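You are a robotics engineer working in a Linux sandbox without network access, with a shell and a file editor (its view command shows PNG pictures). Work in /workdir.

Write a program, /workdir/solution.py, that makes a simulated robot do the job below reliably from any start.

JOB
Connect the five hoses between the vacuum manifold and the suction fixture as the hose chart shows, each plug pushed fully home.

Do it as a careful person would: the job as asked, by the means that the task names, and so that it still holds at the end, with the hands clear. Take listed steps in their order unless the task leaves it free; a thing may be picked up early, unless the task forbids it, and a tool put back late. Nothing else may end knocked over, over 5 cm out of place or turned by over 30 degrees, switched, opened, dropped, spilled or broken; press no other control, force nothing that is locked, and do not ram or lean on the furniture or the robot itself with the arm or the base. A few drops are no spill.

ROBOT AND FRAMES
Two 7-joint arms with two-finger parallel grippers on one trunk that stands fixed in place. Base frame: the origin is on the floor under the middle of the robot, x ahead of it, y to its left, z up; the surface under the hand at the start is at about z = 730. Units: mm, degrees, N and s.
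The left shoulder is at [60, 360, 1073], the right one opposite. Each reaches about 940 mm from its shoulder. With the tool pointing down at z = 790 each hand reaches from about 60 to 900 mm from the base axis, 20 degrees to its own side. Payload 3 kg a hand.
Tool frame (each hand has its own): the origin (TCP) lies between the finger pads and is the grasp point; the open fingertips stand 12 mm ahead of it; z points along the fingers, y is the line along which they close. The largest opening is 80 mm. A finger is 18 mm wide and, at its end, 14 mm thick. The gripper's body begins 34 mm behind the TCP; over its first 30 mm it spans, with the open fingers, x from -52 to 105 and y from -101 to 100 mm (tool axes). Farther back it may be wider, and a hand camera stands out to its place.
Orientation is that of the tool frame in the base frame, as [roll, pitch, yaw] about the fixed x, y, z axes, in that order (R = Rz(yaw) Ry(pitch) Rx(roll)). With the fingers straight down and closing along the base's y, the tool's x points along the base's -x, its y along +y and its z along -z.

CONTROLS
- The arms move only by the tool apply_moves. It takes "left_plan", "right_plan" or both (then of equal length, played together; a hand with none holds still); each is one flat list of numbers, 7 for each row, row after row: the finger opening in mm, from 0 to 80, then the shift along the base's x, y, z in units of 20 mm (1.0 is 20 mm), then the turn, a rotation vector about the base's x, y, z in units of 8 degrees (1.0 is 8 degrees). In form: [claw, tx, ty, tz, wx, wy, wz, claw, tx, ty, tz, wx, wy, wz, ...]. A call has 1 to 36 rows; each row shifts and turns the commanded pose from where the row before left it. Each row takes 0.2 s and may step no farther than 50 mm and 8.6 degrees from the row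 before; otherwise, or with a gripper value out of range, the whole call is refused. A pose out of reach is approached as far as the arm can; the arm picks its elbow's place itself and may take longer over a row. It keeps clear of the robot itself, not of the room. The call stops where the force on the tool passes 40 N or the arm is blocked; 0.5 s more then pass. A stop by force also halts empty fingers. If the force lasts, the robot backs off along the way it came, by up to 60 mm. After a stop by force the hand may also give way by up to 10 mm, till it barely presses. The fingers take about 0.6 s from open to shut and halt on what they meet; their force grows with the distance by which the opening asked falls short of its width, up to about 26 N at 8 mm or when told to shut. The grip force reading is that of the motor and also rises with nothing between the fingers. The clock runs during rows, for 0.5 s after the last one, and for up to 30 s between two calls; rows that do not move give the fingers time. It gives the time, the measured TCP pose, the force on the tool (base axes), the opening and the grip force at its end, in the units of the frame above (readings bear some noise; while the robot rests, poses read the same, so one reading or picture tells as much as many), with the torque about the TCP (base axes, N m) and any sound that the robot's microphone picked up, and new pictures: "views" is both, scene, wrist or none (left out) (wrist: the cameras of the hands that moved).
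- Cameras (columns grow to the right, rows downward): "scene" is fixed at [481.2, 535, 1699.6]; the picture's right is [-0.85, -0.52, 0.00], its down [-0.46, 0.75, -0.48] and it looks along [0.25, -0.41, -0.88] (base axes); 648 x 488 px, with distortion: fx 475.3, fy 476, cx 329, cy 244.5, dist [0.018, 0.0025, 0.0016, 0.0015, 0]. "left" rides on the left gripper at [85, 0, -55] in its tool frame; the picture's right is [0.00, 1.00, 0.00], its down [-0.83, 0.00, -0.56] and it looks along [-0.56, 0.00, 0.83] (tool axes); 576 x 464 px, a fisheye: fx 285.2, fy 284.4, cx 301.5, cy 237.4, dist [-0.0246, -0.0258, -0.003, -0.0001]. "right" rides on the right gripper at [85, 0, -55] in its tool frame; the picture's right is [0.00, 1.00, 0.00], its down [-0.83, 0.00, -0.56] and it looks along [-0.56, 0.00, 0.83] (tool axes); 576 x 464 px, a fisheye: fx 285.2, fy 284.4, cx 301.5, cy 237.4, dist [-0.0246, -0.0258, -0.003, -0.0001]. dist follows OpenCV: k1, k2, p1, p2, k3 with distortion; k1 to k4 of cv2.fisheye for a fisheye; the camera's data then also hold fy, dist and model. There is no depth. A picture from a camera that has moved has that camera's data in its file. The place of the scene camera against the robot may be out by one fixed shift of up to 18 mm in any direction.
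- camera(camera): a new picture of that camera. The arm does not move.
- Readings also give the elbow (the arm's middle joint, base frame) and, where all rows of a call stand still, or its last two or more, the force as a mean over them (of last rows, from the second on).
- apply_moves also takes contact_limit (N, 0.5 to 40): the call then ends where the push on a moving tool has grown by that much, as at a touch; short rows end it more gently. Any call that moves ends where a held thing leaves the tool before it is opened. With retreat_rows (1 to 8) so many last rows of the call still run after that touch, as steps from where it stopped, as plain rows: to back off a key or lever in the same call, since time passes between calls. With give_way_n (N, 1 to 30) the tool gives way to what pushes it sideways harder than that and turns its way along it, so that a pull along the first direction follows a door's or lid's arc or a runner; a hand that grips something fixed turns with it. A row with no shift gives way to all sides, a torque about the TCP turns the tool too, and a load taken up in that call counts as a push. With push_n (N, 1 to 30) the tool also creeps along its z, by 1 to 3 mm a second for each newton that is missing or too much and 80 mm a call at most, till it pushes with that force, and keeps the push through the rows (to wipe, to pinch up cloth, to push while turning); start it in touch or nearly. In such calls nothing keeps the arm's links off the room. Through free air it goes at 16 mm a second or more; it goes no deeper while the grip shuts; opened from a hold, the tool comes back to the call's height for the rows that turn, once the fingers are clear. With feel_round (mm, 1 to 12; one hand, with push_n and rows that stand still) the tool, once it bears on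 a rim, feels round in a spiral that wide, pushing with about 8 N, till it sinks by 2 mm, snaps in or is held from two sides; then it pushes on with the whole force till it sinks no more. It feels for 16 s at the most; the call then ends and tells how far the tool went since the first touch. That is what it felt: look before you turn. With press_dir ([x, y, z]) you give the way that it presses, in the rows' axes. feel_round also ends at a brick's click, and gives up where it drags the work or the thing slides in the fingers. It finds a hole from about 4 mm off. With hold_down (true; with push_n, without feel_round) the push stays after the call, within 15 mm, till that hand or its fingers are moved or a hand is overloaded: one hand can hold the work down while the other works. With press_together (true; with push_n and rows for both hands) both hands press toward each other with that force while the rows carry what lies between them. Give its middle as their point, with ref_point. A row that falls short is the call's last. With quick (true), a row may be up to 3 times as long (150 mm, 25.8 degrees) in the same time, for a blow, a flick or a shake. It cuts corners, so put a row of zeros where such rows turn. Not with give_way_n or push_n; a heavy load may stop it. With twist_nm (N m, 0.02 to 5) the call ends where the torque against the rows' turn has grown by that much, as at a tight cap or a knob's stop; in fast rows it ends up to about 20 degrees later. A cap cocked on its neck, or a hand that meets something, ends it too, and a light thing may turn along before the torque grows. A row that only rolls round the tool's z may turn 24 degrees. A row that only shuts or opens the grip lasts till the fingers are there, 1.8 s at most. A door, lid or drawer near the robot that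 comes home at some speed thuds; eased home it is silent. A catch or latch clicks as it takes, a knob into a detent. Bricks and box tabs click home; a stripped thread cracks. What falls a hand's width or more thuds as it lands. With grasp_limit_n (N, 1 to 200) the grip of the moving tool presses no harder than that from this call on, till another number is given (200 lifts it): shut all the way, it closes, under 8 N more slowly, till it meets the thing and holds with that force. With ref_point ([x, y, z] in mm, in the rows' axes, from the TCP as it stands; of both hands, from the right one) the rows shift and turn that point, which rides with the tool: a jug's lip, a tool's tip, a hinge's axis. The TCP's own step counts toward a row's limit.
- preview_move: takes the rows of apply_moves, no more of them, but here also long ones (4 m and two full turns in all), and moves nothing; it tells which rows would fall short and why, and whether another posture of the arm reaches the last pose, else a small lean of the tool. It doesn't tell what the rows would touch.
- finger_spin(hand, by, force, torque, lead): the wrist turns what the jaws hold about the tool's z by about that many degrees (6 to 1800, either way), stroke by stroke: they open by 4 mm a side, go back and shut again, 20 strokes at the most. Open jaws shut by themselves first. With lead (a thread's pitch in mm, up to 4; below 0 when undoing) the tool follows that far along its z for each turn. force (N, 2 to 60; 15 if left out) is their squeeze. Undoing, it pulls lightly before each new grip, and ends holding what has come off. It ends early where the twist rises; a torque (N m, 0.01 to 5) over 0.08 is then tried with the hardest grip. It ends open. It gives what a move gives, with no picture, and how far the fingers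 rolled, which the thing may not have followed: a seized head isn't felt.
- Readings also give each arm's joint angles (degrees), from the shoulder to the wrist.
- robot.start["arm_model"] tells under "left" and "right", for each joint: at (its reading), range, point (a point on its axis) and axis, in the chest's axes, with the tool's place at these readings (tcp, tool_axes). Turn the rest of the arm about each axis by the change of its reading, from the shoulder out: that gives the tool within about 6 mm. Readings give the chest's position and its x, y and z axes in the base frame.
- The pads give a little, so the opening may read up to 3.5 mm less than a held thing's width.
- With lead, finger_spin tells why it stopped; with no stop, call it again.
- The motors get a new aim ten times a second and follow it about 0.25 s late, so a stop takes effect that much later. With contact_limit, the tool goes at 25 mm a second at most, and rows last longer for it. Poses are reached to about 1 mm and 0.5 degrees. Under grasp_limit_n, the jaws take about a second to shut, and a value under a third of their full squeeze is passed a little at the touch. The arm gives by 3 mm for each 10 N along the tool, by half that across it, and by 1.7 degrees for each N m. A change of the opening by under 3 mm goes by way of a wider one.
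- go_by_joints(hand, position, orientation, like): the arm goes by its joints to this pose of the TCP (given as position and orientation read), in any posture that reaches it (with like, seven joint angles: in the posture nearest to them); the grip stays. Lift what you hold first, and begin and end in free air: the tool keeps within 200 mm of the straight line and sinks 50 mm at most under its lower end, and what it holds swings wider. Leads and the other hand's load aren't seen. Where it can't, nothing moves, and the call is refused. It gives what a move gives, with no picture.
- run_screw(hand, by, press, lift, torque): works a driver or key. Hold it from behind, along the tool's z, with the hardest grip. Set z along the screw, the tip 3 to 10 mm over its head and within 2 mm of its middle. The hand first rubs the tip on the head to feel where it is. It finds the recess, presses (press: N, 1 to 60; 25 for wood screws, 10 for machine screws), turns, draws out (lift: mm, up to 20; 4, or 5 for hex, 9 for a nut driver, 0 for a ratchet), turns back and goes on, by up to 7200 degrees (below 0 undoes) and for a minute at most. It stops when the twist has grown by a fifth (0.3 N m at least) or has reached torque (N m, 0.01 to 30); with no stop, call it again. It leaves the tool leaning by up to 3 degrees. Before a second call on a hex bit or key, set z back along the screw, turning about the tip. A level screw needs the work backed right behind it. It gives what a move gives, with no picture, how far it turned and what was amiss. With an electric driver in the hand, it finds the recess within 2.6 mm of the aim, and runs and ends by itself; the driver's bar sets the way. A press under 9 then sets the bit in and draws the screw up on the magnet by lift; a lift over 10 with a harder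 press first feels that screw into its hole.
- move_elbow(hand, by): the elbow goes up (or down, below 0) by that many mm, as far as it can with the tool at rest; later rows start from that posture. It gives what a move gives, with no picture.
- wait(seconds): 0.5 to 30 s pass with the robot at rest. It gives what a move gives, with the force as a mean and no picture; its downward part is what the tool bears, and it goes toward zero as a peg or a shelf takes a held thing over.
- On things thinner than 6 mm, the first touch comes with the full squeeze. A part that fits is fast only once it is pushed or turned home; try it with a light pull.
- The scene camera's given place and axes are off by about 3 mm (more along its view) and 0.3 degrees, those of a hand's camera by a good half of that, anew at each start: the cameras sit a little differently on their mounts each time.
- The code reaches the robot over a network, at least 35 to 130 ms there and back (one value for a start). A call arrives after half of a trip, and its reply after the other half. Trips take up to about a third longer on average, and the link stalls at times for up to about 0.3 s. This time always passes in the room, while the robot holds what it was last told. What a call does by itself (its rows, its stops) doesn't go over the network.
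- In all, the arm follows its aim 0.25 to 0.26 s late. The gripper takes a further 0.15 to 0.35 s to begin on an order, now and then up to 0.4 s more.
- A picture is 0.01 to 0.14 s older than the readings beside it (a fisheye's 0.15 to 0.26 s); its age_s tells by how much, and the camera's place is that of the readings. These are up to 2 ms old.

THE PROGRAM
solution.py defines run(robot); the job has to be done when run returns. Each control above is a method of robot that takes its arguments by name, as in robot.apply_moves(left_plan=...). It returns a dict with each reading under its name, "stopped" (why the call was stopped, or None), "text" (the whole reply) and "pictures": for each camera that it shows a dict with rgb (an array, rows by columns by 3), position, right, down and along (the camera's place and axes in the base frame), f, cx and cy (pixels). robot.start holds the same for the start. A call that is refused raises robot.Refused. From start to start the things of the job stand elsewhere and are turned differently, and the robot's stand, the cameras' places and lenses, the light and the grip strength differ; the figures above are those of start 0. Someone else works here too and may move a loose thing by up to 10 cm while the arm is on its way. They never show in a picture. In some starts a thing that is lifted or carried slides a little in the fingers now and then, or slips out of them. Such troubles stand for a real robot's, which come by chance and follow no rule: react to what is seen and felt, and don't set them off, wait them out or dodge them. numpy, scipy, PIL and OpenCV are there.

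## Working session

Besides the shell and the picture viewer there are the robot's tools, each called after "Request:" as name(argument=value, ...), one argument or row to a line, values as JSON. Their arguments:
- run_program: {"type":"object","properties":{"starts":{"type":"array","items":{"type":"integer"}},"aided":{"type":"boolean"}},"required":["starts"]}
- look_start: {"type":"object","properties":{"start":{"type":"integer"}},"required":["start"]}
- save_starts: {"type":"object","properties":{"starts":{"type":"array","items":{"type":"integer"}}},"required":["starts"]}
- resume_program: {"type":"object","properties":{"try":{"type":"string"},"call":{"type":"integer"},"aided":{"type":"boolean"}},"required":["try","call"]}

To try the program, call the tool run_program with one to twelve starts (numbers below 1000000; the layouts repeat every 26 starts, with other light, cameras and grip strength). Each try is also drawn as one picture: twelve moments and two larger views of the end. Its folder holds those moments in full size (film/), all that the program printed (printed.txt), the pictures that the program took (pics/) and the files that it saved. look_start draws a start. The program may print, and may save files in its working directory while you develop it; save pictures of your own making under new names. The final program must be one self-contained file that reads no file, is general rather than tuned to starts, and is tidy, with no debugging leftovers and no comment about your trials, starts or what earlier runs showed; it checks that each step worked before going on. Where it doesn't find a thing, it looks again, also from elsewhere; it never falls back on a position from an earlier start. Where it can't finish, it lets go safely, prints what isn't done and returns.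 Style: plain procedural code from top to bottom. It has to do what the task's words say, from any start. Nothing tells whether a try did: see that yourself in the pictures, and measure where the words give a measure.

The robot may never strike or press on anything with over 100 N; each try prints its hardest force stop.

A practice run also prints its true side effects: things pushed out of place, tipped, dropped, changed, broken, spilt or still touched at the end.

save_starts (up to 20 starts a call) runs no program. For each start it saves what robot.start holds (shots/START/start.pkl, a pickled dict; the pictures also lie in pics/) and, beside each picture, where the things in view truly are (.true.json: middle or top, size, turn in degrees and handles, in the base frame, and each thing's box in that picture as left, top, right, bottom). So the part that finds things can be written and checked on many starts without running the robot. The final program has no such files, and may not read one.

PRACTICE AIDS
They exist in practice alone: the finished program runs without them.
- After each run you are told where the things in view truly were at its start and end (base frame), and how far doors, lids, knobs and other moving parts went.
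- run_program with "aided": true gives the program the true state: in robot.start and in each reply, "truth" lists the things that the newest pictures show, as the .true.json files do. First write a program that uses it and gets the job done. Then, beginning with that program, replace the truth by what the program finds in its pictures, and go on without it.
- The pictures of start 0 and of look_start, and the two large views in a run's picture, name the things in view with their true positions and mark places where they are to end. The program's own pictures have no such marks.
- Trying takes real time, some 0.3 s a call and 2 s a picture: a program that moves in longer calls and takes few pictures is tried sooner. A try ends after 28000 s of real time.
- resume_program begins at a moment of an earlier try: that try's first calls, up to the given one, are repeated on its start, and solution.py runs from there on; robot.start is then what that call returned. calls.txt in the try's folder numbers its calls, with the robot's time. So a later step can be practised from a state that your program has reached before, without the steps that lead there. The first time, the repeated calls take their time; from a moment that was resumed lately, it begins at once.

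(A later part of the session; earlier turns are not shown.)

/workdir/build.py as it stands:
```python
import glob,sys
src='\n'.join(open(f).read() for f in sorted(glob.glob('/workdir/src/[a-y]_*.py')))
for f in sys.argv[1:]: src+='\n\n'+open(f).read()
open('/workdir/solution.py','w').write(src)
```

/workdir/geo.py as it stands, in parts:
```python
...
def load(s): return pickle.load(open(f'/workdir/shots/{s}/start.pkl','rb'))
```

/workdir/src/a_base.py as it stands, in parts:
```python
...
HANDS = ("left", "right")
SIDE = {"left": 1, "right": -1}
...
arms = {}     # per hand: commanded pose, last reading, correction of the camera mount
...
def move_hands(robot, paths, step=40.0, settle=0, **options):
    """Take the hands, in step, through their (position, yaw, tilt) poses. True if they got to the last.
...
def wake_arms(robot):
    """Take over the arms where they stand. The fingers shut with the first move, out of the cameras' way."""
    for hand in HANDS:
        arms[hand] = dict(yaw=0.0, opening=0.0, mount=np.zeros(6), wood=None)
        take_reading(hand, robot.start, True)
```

```bash
cd /workdir && cat src/b_ports.py src/c_chart.py; cat t6.py sv.py tr.sh dev.py
```

```text
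# ---------------------------------------------------------------- the port blocks

def port_places(block):
    """The five ports of a block, from left to right."""
    return block["middle"] + np.arange(2, -3, -1)[:, None] * PORT_PITCH * heading(block["yaw"] + 90.0)


def ring_candidates(view):
    """Places at port height where the view shows a brass ring on a grey face."""
    shade = view["tints"]
    labels, _ = ndimage.label(shade[..., 0] - shade[..., 1] > -0.1)
    found = []
    for number, box in enumerate(ndimage.find_objects(labels), 1):
        rows, columns = np.nonzero(labels[box] == number)
        if not 20 <= len(rows) <= 3000:
            continue
        pixels = np.c_[columns + box[1].start, rows + box[0].start]
        ray = rays(view, pixels.mean(0))
        if ray[2] > -0.1 or ray[0] < 0.1:
            continue
        middle = view["eye"] + ray * (TABLE_GUESS + PORT_HEIGHT - view["eye"][2]) / ray[2]
        fan = rays(view, pixels)
        on_face = view["eye"] + fan * ((middle[0] - view["eye"][0]) / np.maximum(fan[:, 0], 0.01))[:, None]
        spread = np.sqrt(np.abs(np.linalg.eigvalsh(np.cov(on_face[:, 1:].T))))
        if spread[0] > 0.36 * RING_RADIUS and spread[1] < 0.75 * RING_RADIUS:
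            found.append(middle)
    return found


def rows_of_five(rings):
    """Blocks, from left to right, that explain five evenly spaced rings each."""
    rings = np.array(rings).reshape(-1, 3)
    rows = []
    for a in rings:
        for b in rings:
            if abs(np.linalg.norm(a - b) - 4 * PORT_PITCH) < 12 and a[1] - b[1] > 3 * PORT_PITCH:
                block = dict(middle=(a + b) / 2, yaw=float(yaw_of(a - b)) - 90.0)
                miss = np.linalg.norm(port_places(block)[:, None] - rings, axis=2).min(1)
                if miss.max() < 9:
                    rows.append((miss.sum(), block))
    blocks = []
    for _, block in sorted(rows, key=lambda row: row[0]):
        if all(np.linalg.norm(block["middle"] - other["middle"]) > 2 * BLOCK_HALF for other in blocks):
            blocks.append(block)
    return sorted(blocks[:2], key=lambda block: -block["middle"][1])


def ring_pixel(view, place, yaw):
    """Pixel of the centre of the port ring near a place, or None if it is not seen whole."""
    across, scale, reach = heading(yaw - 90.0), 0.25, 10.0
    steps = np.arange(-14.0 - reach, 14.0 + reach + 0.1, scale)
    pixels = project(view, plane_grid(place, across, -UP, steps, steps))
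    inner = pixels[40:-40, 40:-40]
    if not in_clear_view(view, inner).all() or np.ptp(inner[len(inner) // 2], axis=0).max() < 16:
        return None
    patch = np.log(sample(view["rgb"], pixels).astype(np.float32) + 8)
    radius = np.hypot(*np.meshgrid(steps[40:-40], steps[40:-40])).astype(np.float32)
    hole, disc = (1 / (1 + np.exp((edge - radius) / 0.7)) for edge in (4.5, RING_RADIUS))
    match = (cv2.matchTemplate(patch[..., 0], hole, cv2.TM_CCOEFF_NORMED)
             + cv2.matchTemplate(patch[..., 2], disc, cv2.TM_CCOEFF_NORMED)) / 2
    row, column = np.unravel_index(match.argmax(), match.shape)
    if match[row, column] < 0.65 or not (0 < row < len(match) - 1 and 0 < column < len(match) - 1):
        return None
    offset = []
    for (before, peak, after), index in ((match[row, column - 1:column + 2], column), (match[row - 1:row + 2, column], row)):
        offset.append((index + 0.5 * (before - after) / (before - 2 * peak + after)) * scale - reach)
    return project(view, place + offset[0] * across - offset[1] * UP)


def fit_blocks(blocks, views):
    """Fit the blocks and both camera mounts to the rings in (hand, view) pairs; gives the pixel error."""
    def unpack(x):
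        return ([dict(middle=np.array([x[3 * i], x[3 * i + 1], x[6]]), yaw=x[3 * i + 2]) for i in (0, 1)],
                {"left": x[7:13], "right": x[13:19]})

    def errors(x):
        fitted, mounts = unpack(x)
        places = np.vstack([port_places(block) for block in fitted])
        misses = [(project(remount(view, mounts[hand]), places[ports]) - pixels).ravel() / 0.3
                  for hand, view, ports, pixels in seen]
        return np.concatenate(misses + [x[7:] / np.tile([2.0, 2.0, 2.0, 0.25, 0.25, 0.25], 2)])

    x = np.r_[[value for block in blocks for value in (*block["middle"][:2], block["yaw"])],
              blocks[0]["middle"][2], np.zeros(12)]
    for _ in range(2):
        blocks, mounts = unpack(x)
        seen = []
        for hand, view in views:
            view = remount(view, mounts[hand])
            pixels = [ring_pixel(view, place, block["yaw"]) for block in blocks for place in port_places(block)]
            ports = [i for i, pixel in enumerate(pixels) if pixel is not None]
            if ports:
                seen.append((hand, view, ports, np.array([pixels[i] for i in ports])))
        if any(sum(len(s[2]) for s in seen if s[0] == hand) < 10 for hand in HANDS):
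            return None
        fit = least_squares(errors, x, loss="soft_l1", f_scale=2.0)
        x = fit.x
    blocks, mounts = unpack(x)
    for hand, block in zip(HANDS, blocks):
        arms[hand]["mount"] = mounts[hand]
        bench[hand] = block
    bench["table"] = x[6] - PORT_HEIGHT
    bench["origin"] = (blocks[0]["middle"] + blocks[1]["middle"]) / 2 - PORT_HEIGHT * UP
    bench["yaw"] = (blocks[0]["yaw"] + blocks[1]["yaw"]) / 2
    return 0.3 * np.sqrt(np.mean(fit.fun[:-12] ** 2))


def find_blocks(robot):
    """Rough places of both blocks, looking from several poses until they are seen."""
    rings = []
    for x, y, z in ((520, 200, 270), (440, 260, 300), (580, 150, 230), (480, 330, 330)):
        move_hands(robot, {hand: [(np.array([x, 50.0 + SIDE[hand] * y, TABLE_GUESS + z]), 0.0, 10.0)] for hand in HANDS}, settle=2)
        for hand in HANDS:
            rings += ring_candidates(look(robot, hand))
        blocks = rows_of_five(rings)
        if len(blocks) == 2:
            return blocks
    return None


def measure_blocks(robot):
    """Find the ports and calibrate the hand cameras on them. Gives the views of the ports, or None."""
    blocks = find_blocks(robot)
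    if blocks is None:
        return None
    views = []
    for extra in (0.0, 30.0):
        for hand, block in zip(HANDS, blocks):
            other = OTHER[hand]
            aside = blocks[HANDS.index(other)]["middle"] + [-150.0, SIDE[other] * 200.0, 280.0]
            move(robot, other, [(aside, 0.0, 0.0)])
            for yaw, tilt, distance, height in ((0, 48, 80, 90), (45, 15, 130, 110), (0, -20, 70, 115), (-45, 15, 130, 110)):
                yaw = block["yaw"] + SIDE[hand] * yaw
                place = block["middle"] - (distance + extra) * heading(yaw) + height * UP
                move(robot, hand, [(place, yaw, tilt)], settle=3)
                views.append((hand, look(robot, hand)))
        error = fit_blocks(blocks, views)
        if error is not None and error < 0.8:
            return [remount(view, arms[hand]["mount"]) for hand, view in views]
    return None


# ---------------------------------------------------------------- the chart

def glyph(ink, box):
    """The ink in a box, scaled to a fixed height and made ready for correlation."""
    rows, columns = box
    scale = (rows.stop - rows.start) / 32.0
    v, u = np.mgrid[-19.5:20, -13.5:14]
    pixels = np.stack([(columns.start + columns.stop - 1) / 2 + u * scale, (rows.start + rows.stop - 1) / 2 + v * scale], -1)
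    shape = cv2.GaussianBlur(sample(ink, pixels), (0, 0), 0.8)
    return unit((shape - shape.mean()).ravel())


def ink_marks(rgb, window):
    """How dark each pixel is against its surroundings, and the boxes of the dark marks."""
    grey = rgb.astype(np.float32).mean(2) + 1
    ink = 1 - grey / cv2.morphologyEx(grey, cv2.MORPH_CLOSE, np.ones((window, window), np.uint8))
    return ink, ndimage.find_objects(ndimage.label(ink > 0.33)[0])


def port_label(block, place, views):
    """The glyph printed above a port, from the view that shows it largest."""
    points = plane_grid(place, heading(block["yaw"] - 90.0), -UP, np.arange(-14, 14.1, 0.5), np.arange(-38.5, -12.4, 0.5))
    best, largest = None, 0.0
    for view in views:
        pixels = project(view, points)
        size = abs(np.linalg.det([pixels[0, -1] - pixels[0, 0], pixels[-1, 0] - pixels[0, 0]]))
        if size > largest and in_clear_view(view, pixels).all():
            ink, boxes = ink_marks(sample(view["rgb"], pixels), 25)
            boxes = [box for box in boxes if 30 < box[0].stop - box[0].start < 50]
            if len(boxes) == 1:
                best, largest = glyph(ink, boxes[0]), size
    return best


def chart_rows(view):
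    """For each hose colour the two glyphs at the ends of its bar on the chart, or None."""
    wall = bench["origin"] + 300.0 * heading(bench["yaw"])
    points = plane_grid(wall, heading(bench["yaw"] - 90.0), -UP, np.arange(-550, 350, 0.8), np.arange(-600, -40, 0.8))
    pixels = project(view, points)
    clear = in_clear_view(view, pixels)
    shares = colour_shares(sample(view["tints"], pixels))
    bars = {}
    for colour in COLOURS[:4]:
        boxes = ndimage.find_objects(ndimage.label((shares[colour] > 0.6) & clear)[0])
        boxes = [box for box in boxes if box[1].stop - box[1].start > max(100, 4 * (box[0].stop - box[0].start))]
        if len(boxes) != 1:
            return None
        bars[colour] = [(boxes[0][0].start + boxes[0][0].stop) / 2, boxes[0][0].stop - boxes[0][0].start,
                        boxes[0][1].start, boxes[0][1].stop]
    _, height, left, right = np.median(list(bars.values()), 0)
    ink, boxes = ink_marks(sample(view["rgb"], pixels), 31)
    boxes = [box for box in boxes if 0.8 < (box[0].stop - box[0].start) / height < 1.4
             and box[1].stop - box[1].start < height and clear[box].all()]
    reach = 0.35 * (right - left)
    columns = ([box for box in boxes if left - reach < box[1].stop < left],
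               [box for box in boxes if right < box[1].start < right + reach])
    if any(len(column) != len(COLOURS) for column in columns):
        return None
    rows = {}
    for first, second in zip(*columns):
        level = (first[0].start + first[0].stop) / 2
        named = [colour for colour, bar in bars.items() if abs(bar[0] - level) < height / 2]
        rows[named[0] if named else "white"] = (glyph(ink, first), glyph(ink, second))
    return rows if len(rows) == len(COLOURS) else None


def match_chart(rows, labels):
    """For each hand and colour the port whose label the chart names, or None if that is in doubt."""
    best, best_score = None, 0.6
    for columns in ((0, 1), (1, 0)):
        chart, score = {}, 1.0
        for hand, column in zip(HANDS, columns):
            likeness = np.array([[rows[colour][column] @ label for label in labels[hand]] for colour in COLOURS])
            colours, ports = linear_sum_assignment(-likeness)
            chart[hand] = {COLOURS[c]: int(p) for c, p in zip(colours, ports)}
            score = min(score, likeness[colours, ports].min())
        if score > best_score:
            best, best_score = chart, score
    return best


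def read_chart(robot, port_views):
    """Read the chart by matching its glyphs with the labels over the ports. True if that worked."""
    labels = {hand: [port_label(bench[hand], place, port_views) for place in port_places(bench[hand])] for hand in HANDS}
    if any(label is None for hand in HANDS for label in labels[hand]):
        return False
    move(robot, "right", [survey_pose("right")])
    move(robot, "left", [(bench_point(120, 120, 330), bench["yaw"], 20.0)])
    for distance, sideways, height in ((0, 100, 380), (60, 60, 420), (60, 180, 360), (160, 100, 450)):
        move(robot, "left", [(bench_point(distance, sideways, height), bench["yaw"], 52.0)], settle=2)
        rows = chart_rows(look(robot, "left"))
        bench["chart"] = rows and match_chart(rows, labels)
        if bench["chart"]:
            return True
    return False

exec(open('dev.py').read())
import time
def show(views,tries={},label='',sc=2.8,anyhow=False):
    table=mark_plugs(table_map(views,bench["origin"][:2]-[530.0,600.0],(730,1300)))
    for h in HANDS: arms[h].update(opening=22.)
    t=time.time(); ends=[e for c in COLOURS for e in loose_ends(table,c)]; hoses=describe_hoses(table,ends,tries); st=next_step(table,hoses,anyhow)
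    im=ortho(views,sc,label); P=lambda p:opx(p,sc)
    for e in ends:
        cv2.circle(im,P(e['place']),9,(255,0,255) if not e['plug'] else (255,0,0) if not e['grip'] else (0,120,0) if e['grip']['tilt'] else (255,140,0),1)
    for h in hoses:
        for c,p in h['under'].items(): cv2.circle(im,P(p),3,(0,0,0),1)
    if st and st[1]:
        e,g,goal,yaw=st[1]
        af=dragged(e,g,goal[None])[0][0]
        cv2.polylines(im,[np.array([P(p) for p in af])],False,PAL[e['colour']],1)
        for k in (0,-1): cv2.circle(im,P(af[k]),4,PAL[e['colour']],-1)
        cv2.arrowedLine(im,P(g['place']),P(goal),(0,0,0),1,tipLength=0.1)
    elif st:
        for e in st[0]['ends']: cv2.circle(im,P(e['place']),13,(0,0,0),2)
    return im,time.time()-t,len(ends)
if __name__=='__main__':
    ims=[]
    for s in range(26):
        V=first_survey(s)
        if s==15:
            for v in V: arms[v['hand']]['wood']=wood_colour(v); v['tints']=tints(v['rgb'],arms[v['hand']]['wood'])
        im,t,n=show(V,label=s); im=im[:175].copy(); cv2.putText(im,str(s),(3,20),0,0.7,(0,0,0),2); ims.append(im); print(s,round(t,1),n,end=' | ')
    mont(ims,4,'v/a.png')
# sv.py RUN:1,2,3 RUN:all ... [mm/px] : ortho colour pictures of surveys, with the step that followed
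exec(open('dev.py').read())
import re
sc=float(sys.argv[-1]) if ':' not in sys.argv[-1] else 2.8
ims=[]
for a in [a for a in sys.argv[1:] if ':' in a]:
    r,w=a.split(':'); d='runs/'+r; V=load_log(d); t=open(d+'/trace.txt').read()
    S={int(m[1]):(int(m[2]),m[3]) for m in re.finditer(r'SURVEY (\d+) view (\d+)(.*?)(?=SURVEY|\Z)',t,re.S)}
    which=sorted(S) if w=='all' else [n for p in w.split(',') for n in range(int(p.split('-')[0]),int(p.split('-')[-1])+1)]
    for n in which:
        im=ortho(V[S[n][0]:S[n][0]+2],sc,f"{r.split('start')[1]}#{n}"); P=lambda d_,s_:opx(bench_point(float(d_),float(s_),8),sc)
        for m in re.finditer(r'([lr])(\w)([?^-]?)\((-?\d+),(-?\d+)\)',S[n][1]):
            if m[3]: cv2.circle(im,P(m[4],m[5]),9,{'?':(255,0,255),'-':(255,0,0),'^':(255,140,0)}[m[3]],1)
        m=re.search(r'shift .*?\[(-?\d+), (-?\d+), \d+\] \S+ to \[(-?\d+), (-?\d+)\]',S[n][1])
        if m: cv2.arrowedLine(im,P(m[1],m[2]),P(m[3],m[4]),(0,0,0),1,tipLength=0.15)
        m=re.search(r'connect (\w+)',S[n][1])
        if m: cv2.putText(im,m[1],(90,im.shape[0]-8),0,0.6,(0,0,0),1)
        ims.append(im)
mont(ims,max(1,int(1700//ims[0].shape[1])),'v/a.png')
#!/bin/bash
# tr.sh RUN FROM TO : compact trace
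grep -v "touch\|ends\|plug_in.*True\|take.*True\|located view [0-9]* (" runs/$1/trace.txt | grep -v "sank.*snap" | sed 's/SURVEY \([0-9]*\).*/#\1/; s/ open 2[02].0//; s/[(),'"'"']//g; s/ F \[.*//; s/gaps view [0-9]*/gaps/; s/it sank and bears again or is held from two sides/nosnap/; s/the force on the tool passed its limit at 40 N the readings/40N/' | tr '\n' ' ' | sed 's/  */ /g; s/ #/\n#/g' | awk -v a=${2:-1} -v b=${3:-99} '{n=substr($1,2)+0} n>=a&&n<=b' | cut -c1-${4:-260}; echo
import glob,pickle,json,sys
for f in sorted(glob.glob('/workdir/src/[a-y]_*.py')): exec(compile(open(f).read(),f,'exec'))
from montage import mont
def load_log(d):
    LOG,b,a=pickle.load(open(f'{d}/log.pkl','rb'))
    bench.clear(); bench.update(b); seated.clear(); missed.clear()
    if not bench.get('chart'): bench['chart']={'left':dict(zip(COLOURS,range(5))),'right':dict(zip(COLOURS,(1,0,3,2,4)))}
    for h in HANDS: arms[h]=dict(mount=a[h][0],wood=a[h][1])
    out=[]
    for h,v,p,R in LOG:
        v=remount(v,arms[h]['mount']); v['tints']=tints(v['rgb'],arms[h]['wood']); v['hand']=h; v['at']=p; v['at_axes']=R; out.append(v)
    return out
PAL={'red':(255,40,40),'yellow':(255,230,0),'green':(0,200,60),'blue':(60,110,255),'white':(255,255,255),'brass':(170,90,0)}
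def draw_table(T,plugs=(),traces=()):
    im=np.zeros(T['seen'].shape+(3,),np.float32)+T['seen'][...,None]*50
    for c,p in PAL.items(): im=im*(1-T[c][...,None])+T[c][...,None]*np.array(p)
    im=im.astype(np.uint8).copy()
    px=lambda p:(int(round(p[1]-T['corner'][1])),int(round(p[0]-T['corner'][0])))
    for p in plugs:
        c=strip(p['place'],p['yaw'],[-16,16],[-11,11])
        cv2.polylines(im,[np.array([px(c[0,0]),px(c[1,0]),px(p['place']+40*heading(p['yaw'])),px(c[1,1]),px(c[0,1])])],True,(255,0,255),1)
    for t in traces:
        for q in t: cv2.circle(im,px(q),1,(0,0,0),-1)
    return im[::-1,::-1].copy()
def truth_of(s):
    return json.load(open(glob.glob(f'shots/{s%26}/pics/*scene.true.json')[0] if glob.glob(f'shots/{s%26}/pics/*scene.true.json') else glob.glob(f'shots/{s%26}/*scene.true.json')[0]))

def ortho(views,sc=2.6,label=''):
    pts=plane_grid(bench_point(-60,540,8),heading(-90.),heading(180.),np.arange(0,1080,sc),np.arange(0,590,sc))
    a,b=[sample(v['rgb'],project(v,pts))*(200*np.array([1,.87,.7])/arms[v['hand']]['wood']/1.1) for v in views]
    im=np.clip(np.where((on_bench(pts)[1]>0)[...,None],a,b),0,255).astype(np.uint8).copy()
    cv2.putText(im,str(label),(5,im.shape[0]-8),0,0.7,(0,0,0),2)
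    return im
def opx(p,sc=2.6):
    q=np.asarray(p)-bench_point(-60,540,8); return int(round(-q[1]/sc)),int(round(-q[0]/sc))
def first_survey(s):
    import re,os
    d=[x for x in (f'runs/010_start{s}',f'runs/011_start{s}',f'runs/006_start{s}') if os.path.exists(x)][0]
    V=load_log(d)
    n=11 if '006' in d else int(re.search(r'SURVEY 1 view (\d+)',open(d+'/trace.txt').read())[1])
    return V[n:n+2]
```

```bash
cd /workdir && ./tr.sh 015_start11 1 36 230; ./tr.sh 015_start1 1 36 260; tail -3 runs/015_start1/trace.txt; ls runs/015_start1 runs/015_start8; tail -5 runs/015_start1/printed.txt
```

```text
#1 shift right yellow right len 160.0 [51 -23 12] -81 to [339 -138] -81 for blue expect [236 -260] [150 180] . left [197.3 314.1 328.7] the arm was blocked forearm on something outside
#2 shift left blue right len 280.0 [115 -36 12] -67 to [288 -94] -67 for blue expect [161 156] [159 -302]
#3 shift left yellow left len 0.0 [137 148 16] 31 to [221 292] 83 for yellow expect [221 292] [285 -234]
#4 shift left blue left len 0.0 [192 133 19] 26 to [336 157] 112 for green expect [336 157] [151 -309]
#5 shift right blue right len 0.0 [157 -326 16] -52 to [145 -398] -74 for blue expect [145 -398] [290 112]
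#6 shift right blue right len 0.0 [145 -400 16] -72 to [145 -460] -77 for blue expect [145 -460] [267 56]
#7 shift right blue right len 0.0 [147 -466 16] -77 to [75 -454] -69 for blue expect [75 -454] [267 40]
#8 shift right green right len 0.0 [325 -334 16] 49 to [325 -394] 64 for green expect [325 -394] [92 82]
#9 shift right green right len 0.0 [323 -398 16] 66 to [299 -458] 86 for green expect [299 -458] [264 71]
#10 shift right green right len 0.0 [301 -465 16] 82 to [253 -465] 91 for green expect [253 -465] [262 58]
#11 shift right green right len 0.0 [253 -469 16] 89 to [193 -457] 98 for green expect [193 -457] [266 62]
#12 shift right green right len 0.0 [194 -462 16] -80 to [266 -462] -91 for green expect [266 -462] [258 58]
#13 shift left blue right len 290.0 [227 -270 12] -30 to [299 -299] -30 for blue expect [301 -9] [118 -456]
#14 shift left red left len 0.0 [161 139 19] 60 to [257 175] 79 for green expect [257 175] [354 -345] . left [197.7 155.1 56.9] SHORT 63 . left [197.0 156.9 43.7] SHORT 24
#15 shift left white left len 0.0 [188 199 16] -83 to [236 223] -86 for red expect [236 223] [199 -306]
#16 connect white [left left 99 right right -91] . left [23.4 64.2 49.3] nosnap [6.3 0.0 -0.1] AGAIN left white 5.0 shut 15.0 at [24.0 64.7 46.6] gaps lw:-0.5 rw:-1.5
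#17 shift left yellow left len -6.0 [231 93 19] 72 to [327 105] 88 for red expect [327 99] [344 -421] gaps lw:-0.75 rw:-1.75
#18 shift right blue right len 0.0 [88 -467 16] -24 to [16 -431] -50 for blue expect [16 -431] [326 -63] gaps lw:-0.75 rw:-1.5
#19 shift right blue right len 250.0 [234 -309 12] -18 to [278 -381] -18 for blue expect [39 -457] [327 -105] gaps lw:-0.75 rw:-1.5
#20 shift left green left len 6.0 [309 -8 19] -74 to [381 52] -78 for red expect [383 58] [268 -460] gaps lw:-1.0 rw:-1.75
#21 shift right yellow right len 0.0 [319 -457 16] 85 to [187 -469] 113 for red expect [187 -469] [397 17] . right [315.8 -459.1 23.8] the arm was blocked forearm on something outside take right False tilt 0.0 h 16.5 None gaps lw:
#22 shift left yellow left len 0.0 [405 72 19] -75 to [273 84] -96 for yellow expect [273 84] [330 -439] NOAIM gaps lw:-0.5 rw:-1.75
#23 shift right yellow right len 40.0 [314 -417 12] 83 to [206 -429] 113 for red expect [191 -466] [394 23] gaps lw:-0.75 rw:-1.75
#24 shift right blue right len 0.0 [-7 -518 16] -33 to [29 -446] -44 for blue expect [29 -446] [391 -93] gaps lw:-0.75 rw:-2.0
#25 shift right yellow right len 0.0 [214 -477 16] -64 to [130 -465] -61 for yellow expect [130 -465] [387 -1] . right [220.9 -563.2 187.4] 40N . right [38.7 -200.4 178.9] SHORT 18 gaps lw:-0.75 rw:-1.75
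#26 shift left yellow left len 6.0 [387 15 19] -74 to [279 87] -85 for yellow expect [279 93] [232 -435] gaps lw:-1.0 rw:-2.0
#27 shift left green left len 0.0 [379 61 16] -50 to [223 85] -96 for green expect [223 85] [277 -438] gaps lw:-0.75 rw:-2.25
#28 shift right green right len 50.0 open 38.0 [257 -397 12] -89 to [341 -409] -102 for green expect [352 -458] [240 60] SHARED gaps lw:-1.0 rw:-1.75
#29 shift right green right len 0.0 [370 -470 19] 73 to [274 -458] 83 for green expect [274 -458] [207 64] . right [383.9 -376.7 141.5] SHORT 9 NOAIM gaps lw:-0.75 rw:-1.5
#30 shift right green right len 40.0 open 38.0 [348 -436 12] 70 to [264 -424] 82 for green expect [269 -463] [199 58] SHARED NOAIM gaps lw:-0.75 rw:-1.5
#31 shift right yellow right len 0.0 [342 -438 19] 80 to [378 -366] 67 for yellow expect [378 -366] [176 112] NOAIM gaps lw:-0.75 rw:-2.0
#32 shift left yellow right len 80.0 open 38.0 [243 -14 12] 71 to [315 46] 87 for yellow expect [311 126] [337 -403] SHARED gaps lw:-1.0 rw:-1.75
#33 shift right green right len 40.0 [339 -386 12] 86 to [255 -422] 95 for green expect [251 -462] [300 66] gaps lw:-0.75 rw:-1.75
#34 shift left red left len 0.0 [267 192 16] 70 to [279 252] 89 for red expect [279 252] [292 -278] gaps lw:-0.75 rw:-2.0
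#35 connect green [left left 96 right right -80] gaps lg:-1.0 lw:-0.75 rg:-1.5 rw:-2.0
#36 shift left red left len 0.0 [282 254 16] 88 to [282 314] 91 for red expect [282 314] [275 -216] gaps lg:-1.25 lw:-0.75 rg:-1.25 rw:-1.75 END 719 1751.7 

#1 shift left yellow right len 250.0 [112 -40 12] -84 to [242 -54] -84 for blue expect [160 182] [158 -316]
#2 shift left blue left len 160.0 open 38.0 [48 20 12] 75 to [178 -81] 75 for blue expect [169 79] [-18 -388]
#3 shift left blue left len 0.0 [155 86 19] 79 to [347 26] 131 for yellow expect [347 26] [-1 -373] . left [344.4 26.2 31.4] SHORT 12 . left [345.0 25.3 40.7] SHORT 21 . left [345.1 25.3 55.3] SHORT 125 . left [345.3 24.1 68.9] SHORT 397 . right [200.9 -313.8 
#4 shift right blue right len 40.0 [42 -360 12] -52 to [90 -396] -60 for blue expect [70 -430] [334 26]
#5 shift right white right len 0.0 [154 -178 16] -84 to [238 -214] -93 for blue expect [238 -214] [211 315]
#6 shift left red left len 0.0 [151 384 16] 86 to [127 432] 79 for white expect [127 432] [225 -89]
#7 shift left yellow left len 0.0 [150 236 19] 68 to [222 248] 94 for red expect [222 248] [186 -280] 

SURVEY 7 view 45 n 2 call,t (145, 363.1)
  ends lr(128,435) rr^(213,-89) ly^(150,236) ry(192,-287) lg(250,220) rg(318,-306) lb(318,39) rb(64,-427) lw(194,325) rw(233,-200) r<y y<wb g<b b<w w<ry
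 shift ('left', 'yellow') left len 0.0 open 22.0 [150, 236, 19] 68 to [222, 248] 94 for red expect [222, 248] [186, -280] 
runs/015_start1:
calls.txt
film
film.png
pics
printed.txt
solution.py
trace.txt

runs/015_start8:
calls.txt
film
film.png
pics
printed.txt
solution.py
trace.txt
```

```bash
cd /workdir && python3 sv.py 015_start11:1-20 3.2
```

```text
(no output)
```

View /workdir/v/a.png

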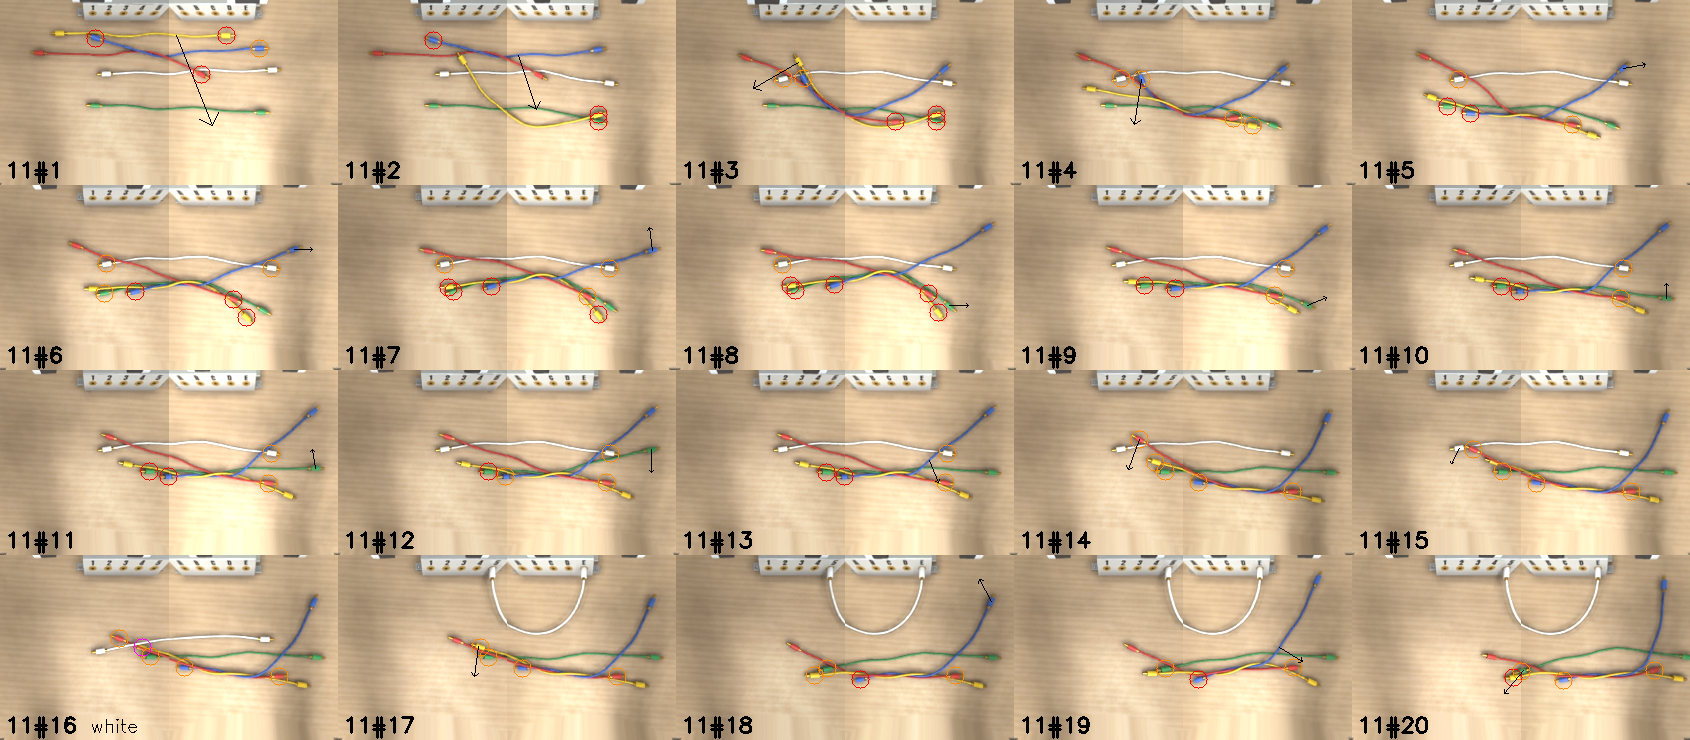

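```bash
cd /workdir && grep -n "blocked\|SHORT\|40 N" runs/015_start*/trace.txt | cut -c1-200; head -c 1500 runs/015_start11/calls.txt; echo; tail -12 runs/015_start11/printed.txt | cut -c1-300
```

```text
runs/015_start1/trace.txt:17:     . left [344.4, 26.2, 31.4] SHORT 12 F [-1, 0, -1] o 14.7
runs/015_start1/trace.txt:18:     . left [345.0, 25.3, 40.7] SHORT 21 F [0, 0, 1] o 24.3
runs/015_start1/trace.txt:19:     . left [345.1, 25.3, 55.3] SHORT 125 F [1, 1, 0] o 50.6
runs/015_start1/trace.txt:20:     . left [345.3, 24.1, 68.9] SHORT 397 F [0, 0, -1] o 50.6
runs/015_start1/trace.txt:21:     . right [200.9, -313.8, 327.5] SHORT 82 F [0, 0, 1] o 50.3
runs/015_start10/trace.txt:7:     . left [260.8, 496.8, 34.8] the arm was blocked (forearm on something outside) F [1, 0, 0] o 14.6
runs/015_start11/trace.txt:2:     . right [88.4, -215.1, 154.5] the arm was blocked F [0, 1, 0] o 0.0
runs/015_start11/trace.txt:6:     . left [197.3, 314.1, 328.7] the arm was blocked (forearm on something outside) F [0, 0, -1] o 0.1
runs/015_start11/trace.txt:74:     . left [197.7, 155.1, 56.9] SHORT 63 F [0, 1, -1] o 14.7
runs/015_start11/trace.txt:75:     . left [197.0, 156.9, 43.7] SHORT 24 F [1, -1, -1] o 14.7
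runs/015_start11/trace.txt:127:     . right [315.8, -459.1, 23.8] the arm was blocked (forearm on something outside) F [0, 0, 0] o 21.8
runs/015_start11/trace.txt:152:     . right [220.9, -563.2, 187.4] the force on the tool passed its limit at 40 N (the readings F [0, 0, 0] o 21.7
runs/015_start11/trace.txt:153:     . right [38.7, -200.4, 178.9] SHORT 18 F [1, 0, 0] o 21.7
runs/015_start11/trace.txt:178:     . right [383.9, -376.7, 141.5] SHORT 9 F [0, -1, 0] o 22.6
runs/015_start13/trace.txt:28:     . left [13.0, 64.7, 86.5] the force on the tool passed its limit at 40 N (the readings F [0, -1, 0] o 49.1
runs/015_start2/trace.txt:50:     . left [21.5, 185.5, 183.0] SHORT 8 F [0, 0, 0] o 49.6
runs/015_start2/trace.txt:69:     . right [8.0, -246.6, 181.4] SHORT 9 F [0, -1, 0] o 49.8
runs/015_start2/trace.txt:99:     . left [472.0, 82.0, 141.8] SHORT 37 F [1, 0, 0] o 21.7
runs/015_start2/trace.txt:101:     . left [400.6, 31.0, 36.5] SHORT 22 F [0, 0, 0] o 21.7
1 1.8 s apply_moves
2 1.8 s camera
3 1.9 s camera
4 3.5 s apply_moves
5 6.8 s apply_moves
6 6.8 s camera
7 9.6 s apply_moves
8 9.6 s camera
9 12.4 s apply_moves
10 12.4 s camera
11 14.9 s apply_moves
12 15.0 s camera
13 15.8 s apply_moves
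14 19.7 s apply_moves
15 19.8 s camera
16 22.5 s apply_moves
17 22.6 s camera
18 25.3 s apply_moves
19 25.4 s camera
20 27.7 s apply_moves
21 27.7 s camera
22 30.2 s apply_moves
23 32.1 s apply_moves
24 34.0 s apply_moves
25 34.1 s camera
26 39.2 s apply_moves
27 39.2 s camera
28 39.3 s camera
29 48.9 s apply_moves
30 53.1 s apply_moves
31 53.1 s camera
32 54.9 s apply_moves
33 54.9 s camera
34 56.5 s apply_moves
35 58.4 s apply_moves
36 60.8 s apply_moves
37 61.9 s apply_moves
38 66.2 s apply_moves
39 68.2 s apply_moves
40 70.6 s apply_moves
41 71.8 s apply_moves
42 72.8 s apply_moves
43 76.0 s apply_moves
44 80.3 s apply_moves
45 81.4 s camera
46 82.0 s camera
47 113.3 s apply_moves
48 117.8 s apply_moves
49 118.2 s camera
50 120.3 s apply_moves
51 121.2 s camera
52 123.5 s apply_moves
53 125.7 s apply_moves
54 128.6 s apply_moves
55 130.6 s apply_moves
56 134.4 s apply_moves
57 136.5 s apply_moves
58 140.0 s apply_moves
59 141.4 s apply_moves
60 142.7 s apply_moves
61 144.4 s apply_moves
62 148.9 s apply_moves
63 149.2 s camera
64 149.8 s camera
65 157.6 s apply_moves
66 158.5 s camera
67 160.7 s apply_moves
68 161.1 s camera
69 163.5 s apply_moves
70 165.5 s apply_moves
71 168.1 s apply_moves
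72 169.9 s apply_moves
73 172.9 s apply_moves
Not done: the blue hose is not fully connected to the manifold.
Not done: the red hose is not fully connected to the manifold.
Not done: the yellow hose is not fully connected to the manifold.
Not done: the blue hose is not fully connected to the fixture.
Not done: the red hose is not fully connected to the fixture.
Not done: the yellow hose is not fully connected to the fixture.
```

View /workdir/runs/015_start11/film.png

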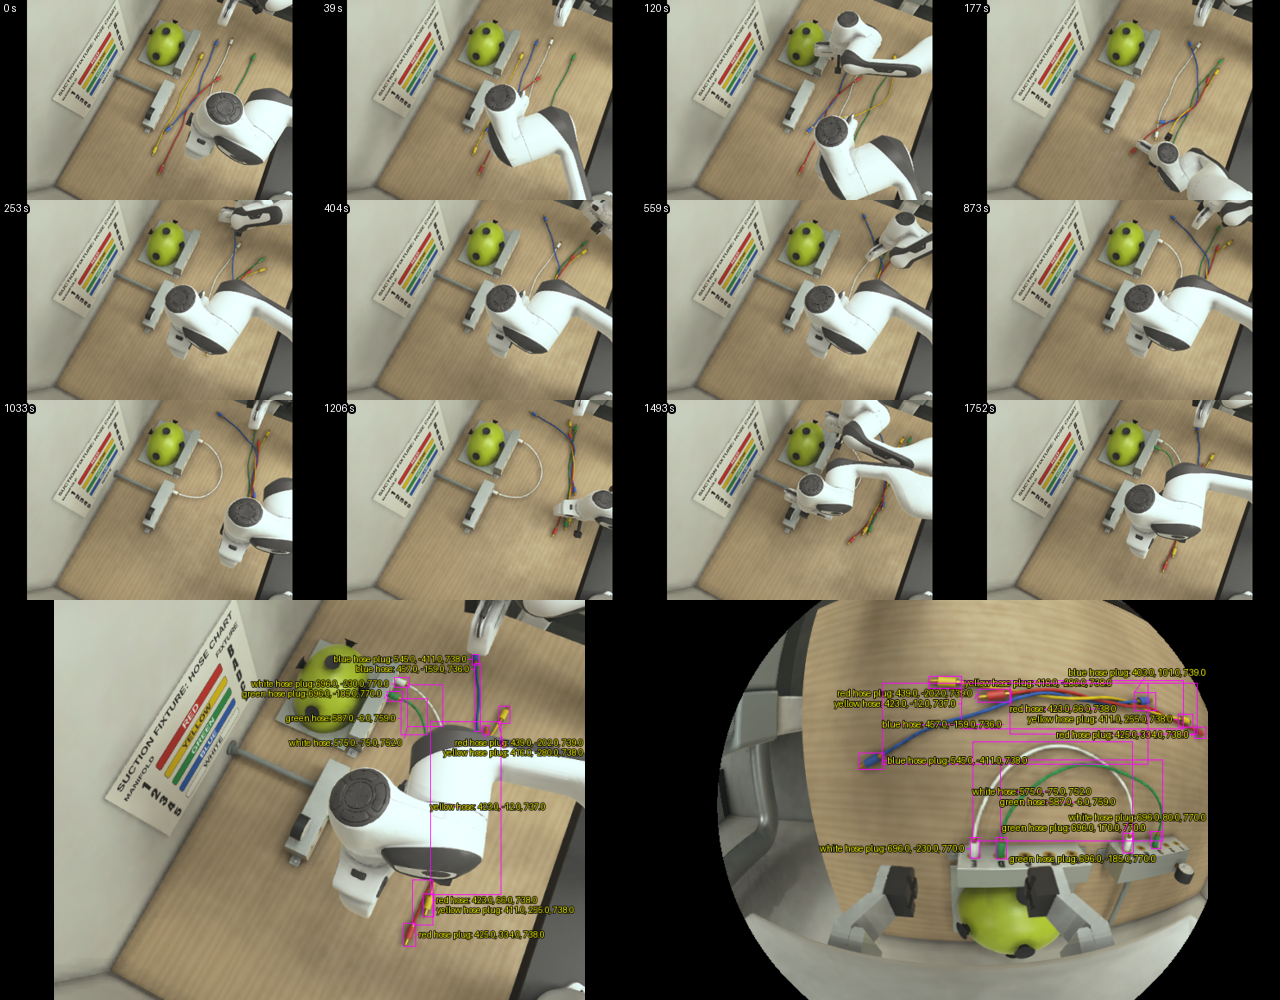

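```bash
cd /workdir && cat runs/015_start10/trace.txt | cut -c1-200; tail -8 runs/015_start10/calls.txt; cat runs/015_start4/trace.txt | cut -c1-200; tail -3 runs/015_start4/calls.txt; ls runs/015_start10 runs/015_start4; sed -n 1,12p runs/015_start11/trace.txt | cut -c1-200; sed -n 10,24p runs/015_start1/trace.txt | cut -c1-200; cat x_reach.py | head -40
```

```text
fit 0.1198983686574218
SURVEY 1 view 11 n 2 call,t (25, None)
  ends lr(207,336) rr-(278,-185) ly(139,334) ry-(107,-195) lg^(225,229) rg(295,-291) lb-(19,338) rb-(124,-172) lw-(100,204) rw-(16,-319) r<g y<b g<r w<b
 shift ('left', 'blue') left len 0.0 open 22.0 [19, 338, 16] -90 to [259, 495] -76 for white expect [259, 495] [134, -20] 
   located view 13 ([18.3, 336.9, 9.2], 'moved', [0.4, -1.5], -2)
   take left True tilt 0.0 h 16.5 ('shut', 14.8, 'at', [19.1, 335.3, 15.7])
     . left [260.8, 496.8, 34.8] the arm was blocked (forearm on something outside) F [1, 0, 0] o 14.6
fit 0.12174027808930128
SURVEY 1 view 11 n 2 call,t (25, None)
  ends lr(319,321) rr(193,-194) ly(155,397) ry-(104,-132) lg^(279,256) rg(208,-270) lb-(47,248) rb^(98,-281) lw(210,327) rw(313,-181) r<g g<w w<r
 shift ('right', 'yellow') right len 40.0 open 20.0 [109, -92, 12] -81 to [253, -116] -102 for blue expect [262, -155] [148, 363] 
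   located view 13 ([108.0, -91.8, 6.5], 'moved', [0.9, 0.2], -2)
   take right True tilt 0.0 h 12.5 ('shut', 5.0, 'at', [108.7, -92.1, 12.9])
runs/015_start10:
pics
printed.txt
solution.py
trace.txt

runs/015_start4:
pics
printed.txt
solution.py
trace.txt
fit 0.11307037284576765
     . right [88.4, -215.1, 154.5] the arm was blocked F [0, 1, 0] o 0.0
SURVEY 1 view 11 n 2 call,t (25, None)
  ends lr(108,415) rr-(176,-102) ly(45,350) ry-(53,-182) lg(276,237) rg(298,-294) lb-(60,236) rb^(93,-289) lw(175,202) rw(162,-330) r<b b<r
 shift ('right', 'yellow') right len 160.0 open 20.0 [51, -23, 12] -81 to [339, -138] -81 for blue expect [236, -260] [150, 180] 
     . left [197.3, 314.1, 328.7] the arm was blocked (forearm on something outside) F [0, 0, -1] o 0.1
   located view 13 ([48.3, -23.7, 3.9], 'moved', [2.7, -1.1], -14)
   take right True tilt 0.0 h 12.5 ('shut', 5.2, 'at', [46.3, -25.7, 13.2])
SURVEY 2 view 15 n 2 call,t (43, 76.0)
  ends lr(109,415) rr(179,-102) ly(130,144) ry-(306,-291) lg(277,235) rg-(328,-293) lb-(67,237) rb(97,-290) lw(175,201) rw(205,-328) r<yb g<y b<r w<ry
 shift ('left', 'blue') right len 280.0 open 20.0 [115, -36, 12] -67 to [288, -94] -67 for blue expect [161, 156] [159, -302] 
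   located view 17 ([112.8, -35.0, 4.3], 'moved', [2.3, 0.9], -15)
   located view 19 ([37.8, 19.7, 4.1], 'moved', [1.6, -0.5], 14)
   take left True tilt 0.0 h 12.5 ('shut', 5.2, 'at', [37.9, 12.9, 14.3])
SURVEY 3 view 21 n 4 call,t (64, 166.4)
  ends lr(151,384) rr?(225,-138) ly^(161,182) ry(176,-328) lg(250,220) rg(318,-306) lb^(155,86) rb(10,-387) lw(217,347) rw?(161,-175) r<y w<ryb
 shift ('left', 'blue') left len 0.0 open 22.0 [155, 86, 19] 79 to [347, 26] 131 for yellow expect [347, 26] [-1, -373] 
   located view 25 ([154.8, 88.8, 8.9], 'moved', [0.4, 2.6], -1)
   take left True tilt 0.0 h 19.0 ('shut', 14.7, 'at', [156.3, 89.7, 21.2])
     . left [344.4, 26.2, 31.4] SHORT 12 F [-1, 0, -1] o 14.7
     . left [345.0, 25.3, 40.7] SHORT 21 F [0, 0, 1] o 24.3
     . left [345.1, 25.3, 55.3] SHORT 125 F [1, 1, 0] o 50.6
     . left [345.3, 24.1, 68.9] SHORT 397 F [0, 0, -1] o 50.6
     . right [200.9, -313.8, 327.5] SHORT 82 F [0, 0, 1] o 50.3
SURVEY 4 view 27 n 4 call,t (85, 220.3)
  ends lr(151,385) rr^(231,-140) ly^(161,185) ry(178,-332) lg(250,221) rg(318,-305) lb(340,25) rb?(17,-392) lw(217,348) rw^(152,-176) r<yb y<b g<b w<ry
 shift ('right', 'blue') right len 40.0 open 20.0 [42, -360, 12] -52 to [90, -396] -60 for blue expect [70, -430] [334, 26] 
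ORIGIN=[805.3, 15.0, 730.3]
def run(robot):
    wake_arms(robot)
    bench.update(origin=np.array(ORIGIN),yaw=0.0,table=ORIGIN[2])
    def rep(tag):
        r=arms['right']['reply']; print(tag,np.round(on_bench(arms['right']['at'])),round(arms['right']['yaw']),r['right_joint angles'],r['right_elbow'],r['stopped'])
    for leftpose in ((bench_point(186,336,60),100.,18.),(bench_point(200,540,330),0.,-15.)):
      for d,s,yaw in ((365,-137,-109),(282,-204,-131),(317,-226,-125)):
        travel(robot,{'right':survey_pose('right')}); travel(robot,{'left':leftpose})
        travel(robot,{'right':(bench_point(d,s,140),yaw,18.)},settle=2); rep('above')
        a=arms['right']; print(robot.preview_move(right_plan=[0,0,0,-1,0,0,0]*5)['text'][:500])
        move(robot,'right',[(bench_point(d,s,40),yaw,18.)],step=25.,settle=2); rep('low')tail: cannot open 'runs/015_start10/calls.txt' for reading: No such file or directory
tail: cannot open 'runs/015_start4/calls.txt' for reading: No such file or directory
```

```bash
cd /workdir && cat > solution.py <<'E'
import numpy as np
from PIL import Image
def run(robot):
    print(robot.start.get("text"))
    r=robot.camera(camera="scene")
    Image.fromarray(r["pictures"]["scene"]["rgb"]).save("probe.png")
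E
python3 - <<'E'
import pickle
s=pickle.load(open('shots/11/start.pkl','rb'))
print(s.keys()); print(s['arm_model'])
E
```

```text
dict_keys(['stopped', 'text', 't', 'left_position', 'left_orientation', 'left_force', 'left_moment', 'left_opening', 'left_grasp_force', 'left_joint angles', 'left_elbow', 'right_position', 'right_orientation', 'right_force', 'right_moment', 'right_opening', 'right_grasp_force', 'right_joint angles', 'right_elbow', 'chest position', 'chest axes', 'pictures', 'arm_model'])
{'left': {'at': [6.23, -10.45, 5.81, 128.56, 1.2, 61.85, 11.39], 'range': [[-164.0, 164.0], [-99.0, 99.0], [-164.0, 164.0], [6.0, 174.0], [-164.0, 164.0], [-33.0, 179.0], [-209.0, 119.0]], 'point': [[60.0, 360.0, 0.0], [60.0, 360.0, 0.0], [3.0, 366.2, 310.8], [82.4, 349.2, 325.6], [452.1, 273.0, 217.1], [452.1, 273.0, 217.1], [538.3, 255.6, 110.1]], 'axis': [[0.0, 0.0, -1.0], [0.1085, 0.9941, 0.0], [0.1803, -0.0197, -0.9834], [0.207, 0.9782, 0.0184], [-0.8643, 0.174, 0.4719], [0.1973, 0.9803, -0.0001], [0.0001, 0.0, 1.0]], 'slides': [False, False, False, False, False, False, False], 'tcp': [538.3, 255.6, 10.1], 'tool_axes': [[-1.0, -0.0001, 0.0001], [-0.0001, 1.0, 0.0], [-0.0001, 0.0, -1.0]]}, 'right': {'at': [9.5, 6.15, 5.07, 112.96, -0.62, 60.9, 14.83], 'range': [[-164.0, 164.0], [-99.0, 99.0], [-164.0, 164.0], [6.0, 174.0], [-164.0, 164.0], [-33.0, 179.0], [-209.0, 119.0]], 'point': [[60.0, -360.0, 0.0], [60.0, -360.0, 0.0], [93.4, -354.4, 314.2], [172.8, -333.7, 305.4], [536.2, -238.4, 190.8], [536.2, -238.4, 190.8], [621.2, -215.9, 83.8]], 'axis': [[0.0, 0.0, 1.0], [-0.165, 0.9863, 0.0], [0.1057, 0.0177, 0.9942], [-0.251, 0.9679, 0.0095], [0.8447, 0.2238, -0.4862], [-0.2561, 0.9667, 0.0], [0.0001, 0.0001, -1.0]], 'slides': [False, False, False, False, False, False, False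], 'tcp': [621.2, -215.9, -16.2], 'tool_axes': [[-1.0, 0.0, -0.0001], [0.0, 1.0, 0.0001], [0.0001, 0.0001, -1.0]]}}
```

Request:
resume_program(
  try="015_start11",
  call=29,
  aided=true,
)

```text
start 11: the program ran to its end; ended at 49 s after 1 calls; force stops 0; side effects: none; picture: runs/016_start11/film.png
truly, at the start (base frame, mm): red hose middle [589.0, 165.0, 735.0]; red hose plug middle [599.0, 432.0, 738.0], turned 177.0 degrees; red hose plug middle [528.0, -91.0, 738.0], turned -47.0 degrees; yellow hose middle [658.0, 99.0, 734.0]; yellow hose plug middle [661.0, 368.0, 738.0], turned 32.0 degrees; yellow hose plug middle [654.0, -170.0, 738.0], turned 28.0 degrees; green hose middle [420.0, -13.0, 734.0]; green hose plug middle [431.0, 256.0, 738.0], turned 2.0 degrees; green hose plug middle [409.0, -282.0, 738.0], turned 167.0 degrees; blue hose middle [607.0, -9.0, 735.0]; blue hose plug middle [647.0, 253.0, 738.0], turned -28.0 degrees; blue hose plug middle [613.0, -276.0, 738.0], turned -179.0 degrees; white hose middle [539.0, -48.0, 734.0]; white hose plug middle [532.0, 221.0, 738.0], turned 7.0 degrees; white hose plug middle [545.0, -317.0, 738.0], turned 175.0 degrees
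truly, at the end (base frame, mm): red hose middle [589.0, 165.0, 735.0]; red hose plug middle [599.0, 432.0, 738.0], turned 177.0 degrees; red hose plug middle [528.0, -91.0, 738.0], turned -47.0 degrees; yellow hose middle [658.0, 99.0, 734.0]; yellow hose plug middle [661.0, 368.0, 738.0], turned 32.0 degrees; yellow hose plug middle [654.0, -170.0, 738.0], turned 28.0 degrees; green hose middle [420.0, -13.0, 734.0]; green hose plug middle [431.0, 256.0, 738.0], turned 2.0 degrees; green hose plug middle [409.0, -282.0, 738.0], turned 167.0 degrees; blue hose middle [607.0, -9.0, 735.0]; blue hose plug middle [647.0, 253.0, 738.0], turned -28.0 degrees; blue hose plug middle [613.0, -276.0, 738.0], turned -179.0 degrees; white hose middle [539.0, -48.0, 734.0]; white hose plug middle [532.0, 221.0, 738.0], turned 7.0 degrees; white hose plug middle [545.0, -317.0, 738.0], turned 175.0 degrees
t: 49.2
left_position: [486.9, 365.2, 1108.7]
left_orientation: [173.7, -18.3, -166.4]
left_force: [0.4, 0.6, -0.3]
left_moment: [0.0, 0.01, -0.04]
left_opening: 0.0
left_grasp_force: 25.5
left_joint angles: [-90.3, 49.3, 111.0, 119.0, -35.8, 102.4, 47.9]
left_elbow: [135.1, 581.7, 1300.9]
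right_position: [473.8, -343.7, 1269.7]
right_orientation: [-176.5, -33.5, 157.1]
right_force: [-0.4, 0.2, -0.6]
right_moment: [0.0, -0.01, 0.01]
right_opening: 0.2
right_grasp_force: 25.5
right_joint angles: [-14.6, -2.5, 11.6, 90.3, 9.6, 124.7, 21.8]
right_elbow: [129.0, -360.0, 1391.9]
left joints allow a turn about the tool's z of: [280.0, -90.0]
chest position: [-0.1, 0.1, 1073.0]
chest axes: [[1.0, 0.0002, 0.0], [-0.0002, 1.0, 0.0], [0.0, 0.0, 1.0]]
stops so far: 3
```

```bash
cd /workdir && cat > x_room.py <<'E'
from PIL import Image
import pickle
def run(robot):
    wake_arms(robot)
    out=[]
    def rep(tag):
        for h in HANDS:
            r=arms[h]['reply']; print(tag,h,np.round(arms[h]['at']),r[h+'_joint angles'],r[h+'_elbow'],r['stopped'])
    for k,(x,y,z,yaw,tilt) in enumerate(((450,250,1150,70,40),(450,330,1050,70,40),(550,250,1150,110,40),(500,250,1250,90,60))):
        move_hands(robot,{h:[(np.array([x,SIDE[h]*y,z],float),SIDE[h]*yaw,tilt)] for h in HANDS},settle=2); rep(k)
        for h in HANDS:
            p=robot.camera(camera=h)['pictures'][h]; out.append((h,p))
    pickle.dump(out,open('room.pkl','wb'))
E
python3 build.py x_room.py
```

```text
(no output)
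```

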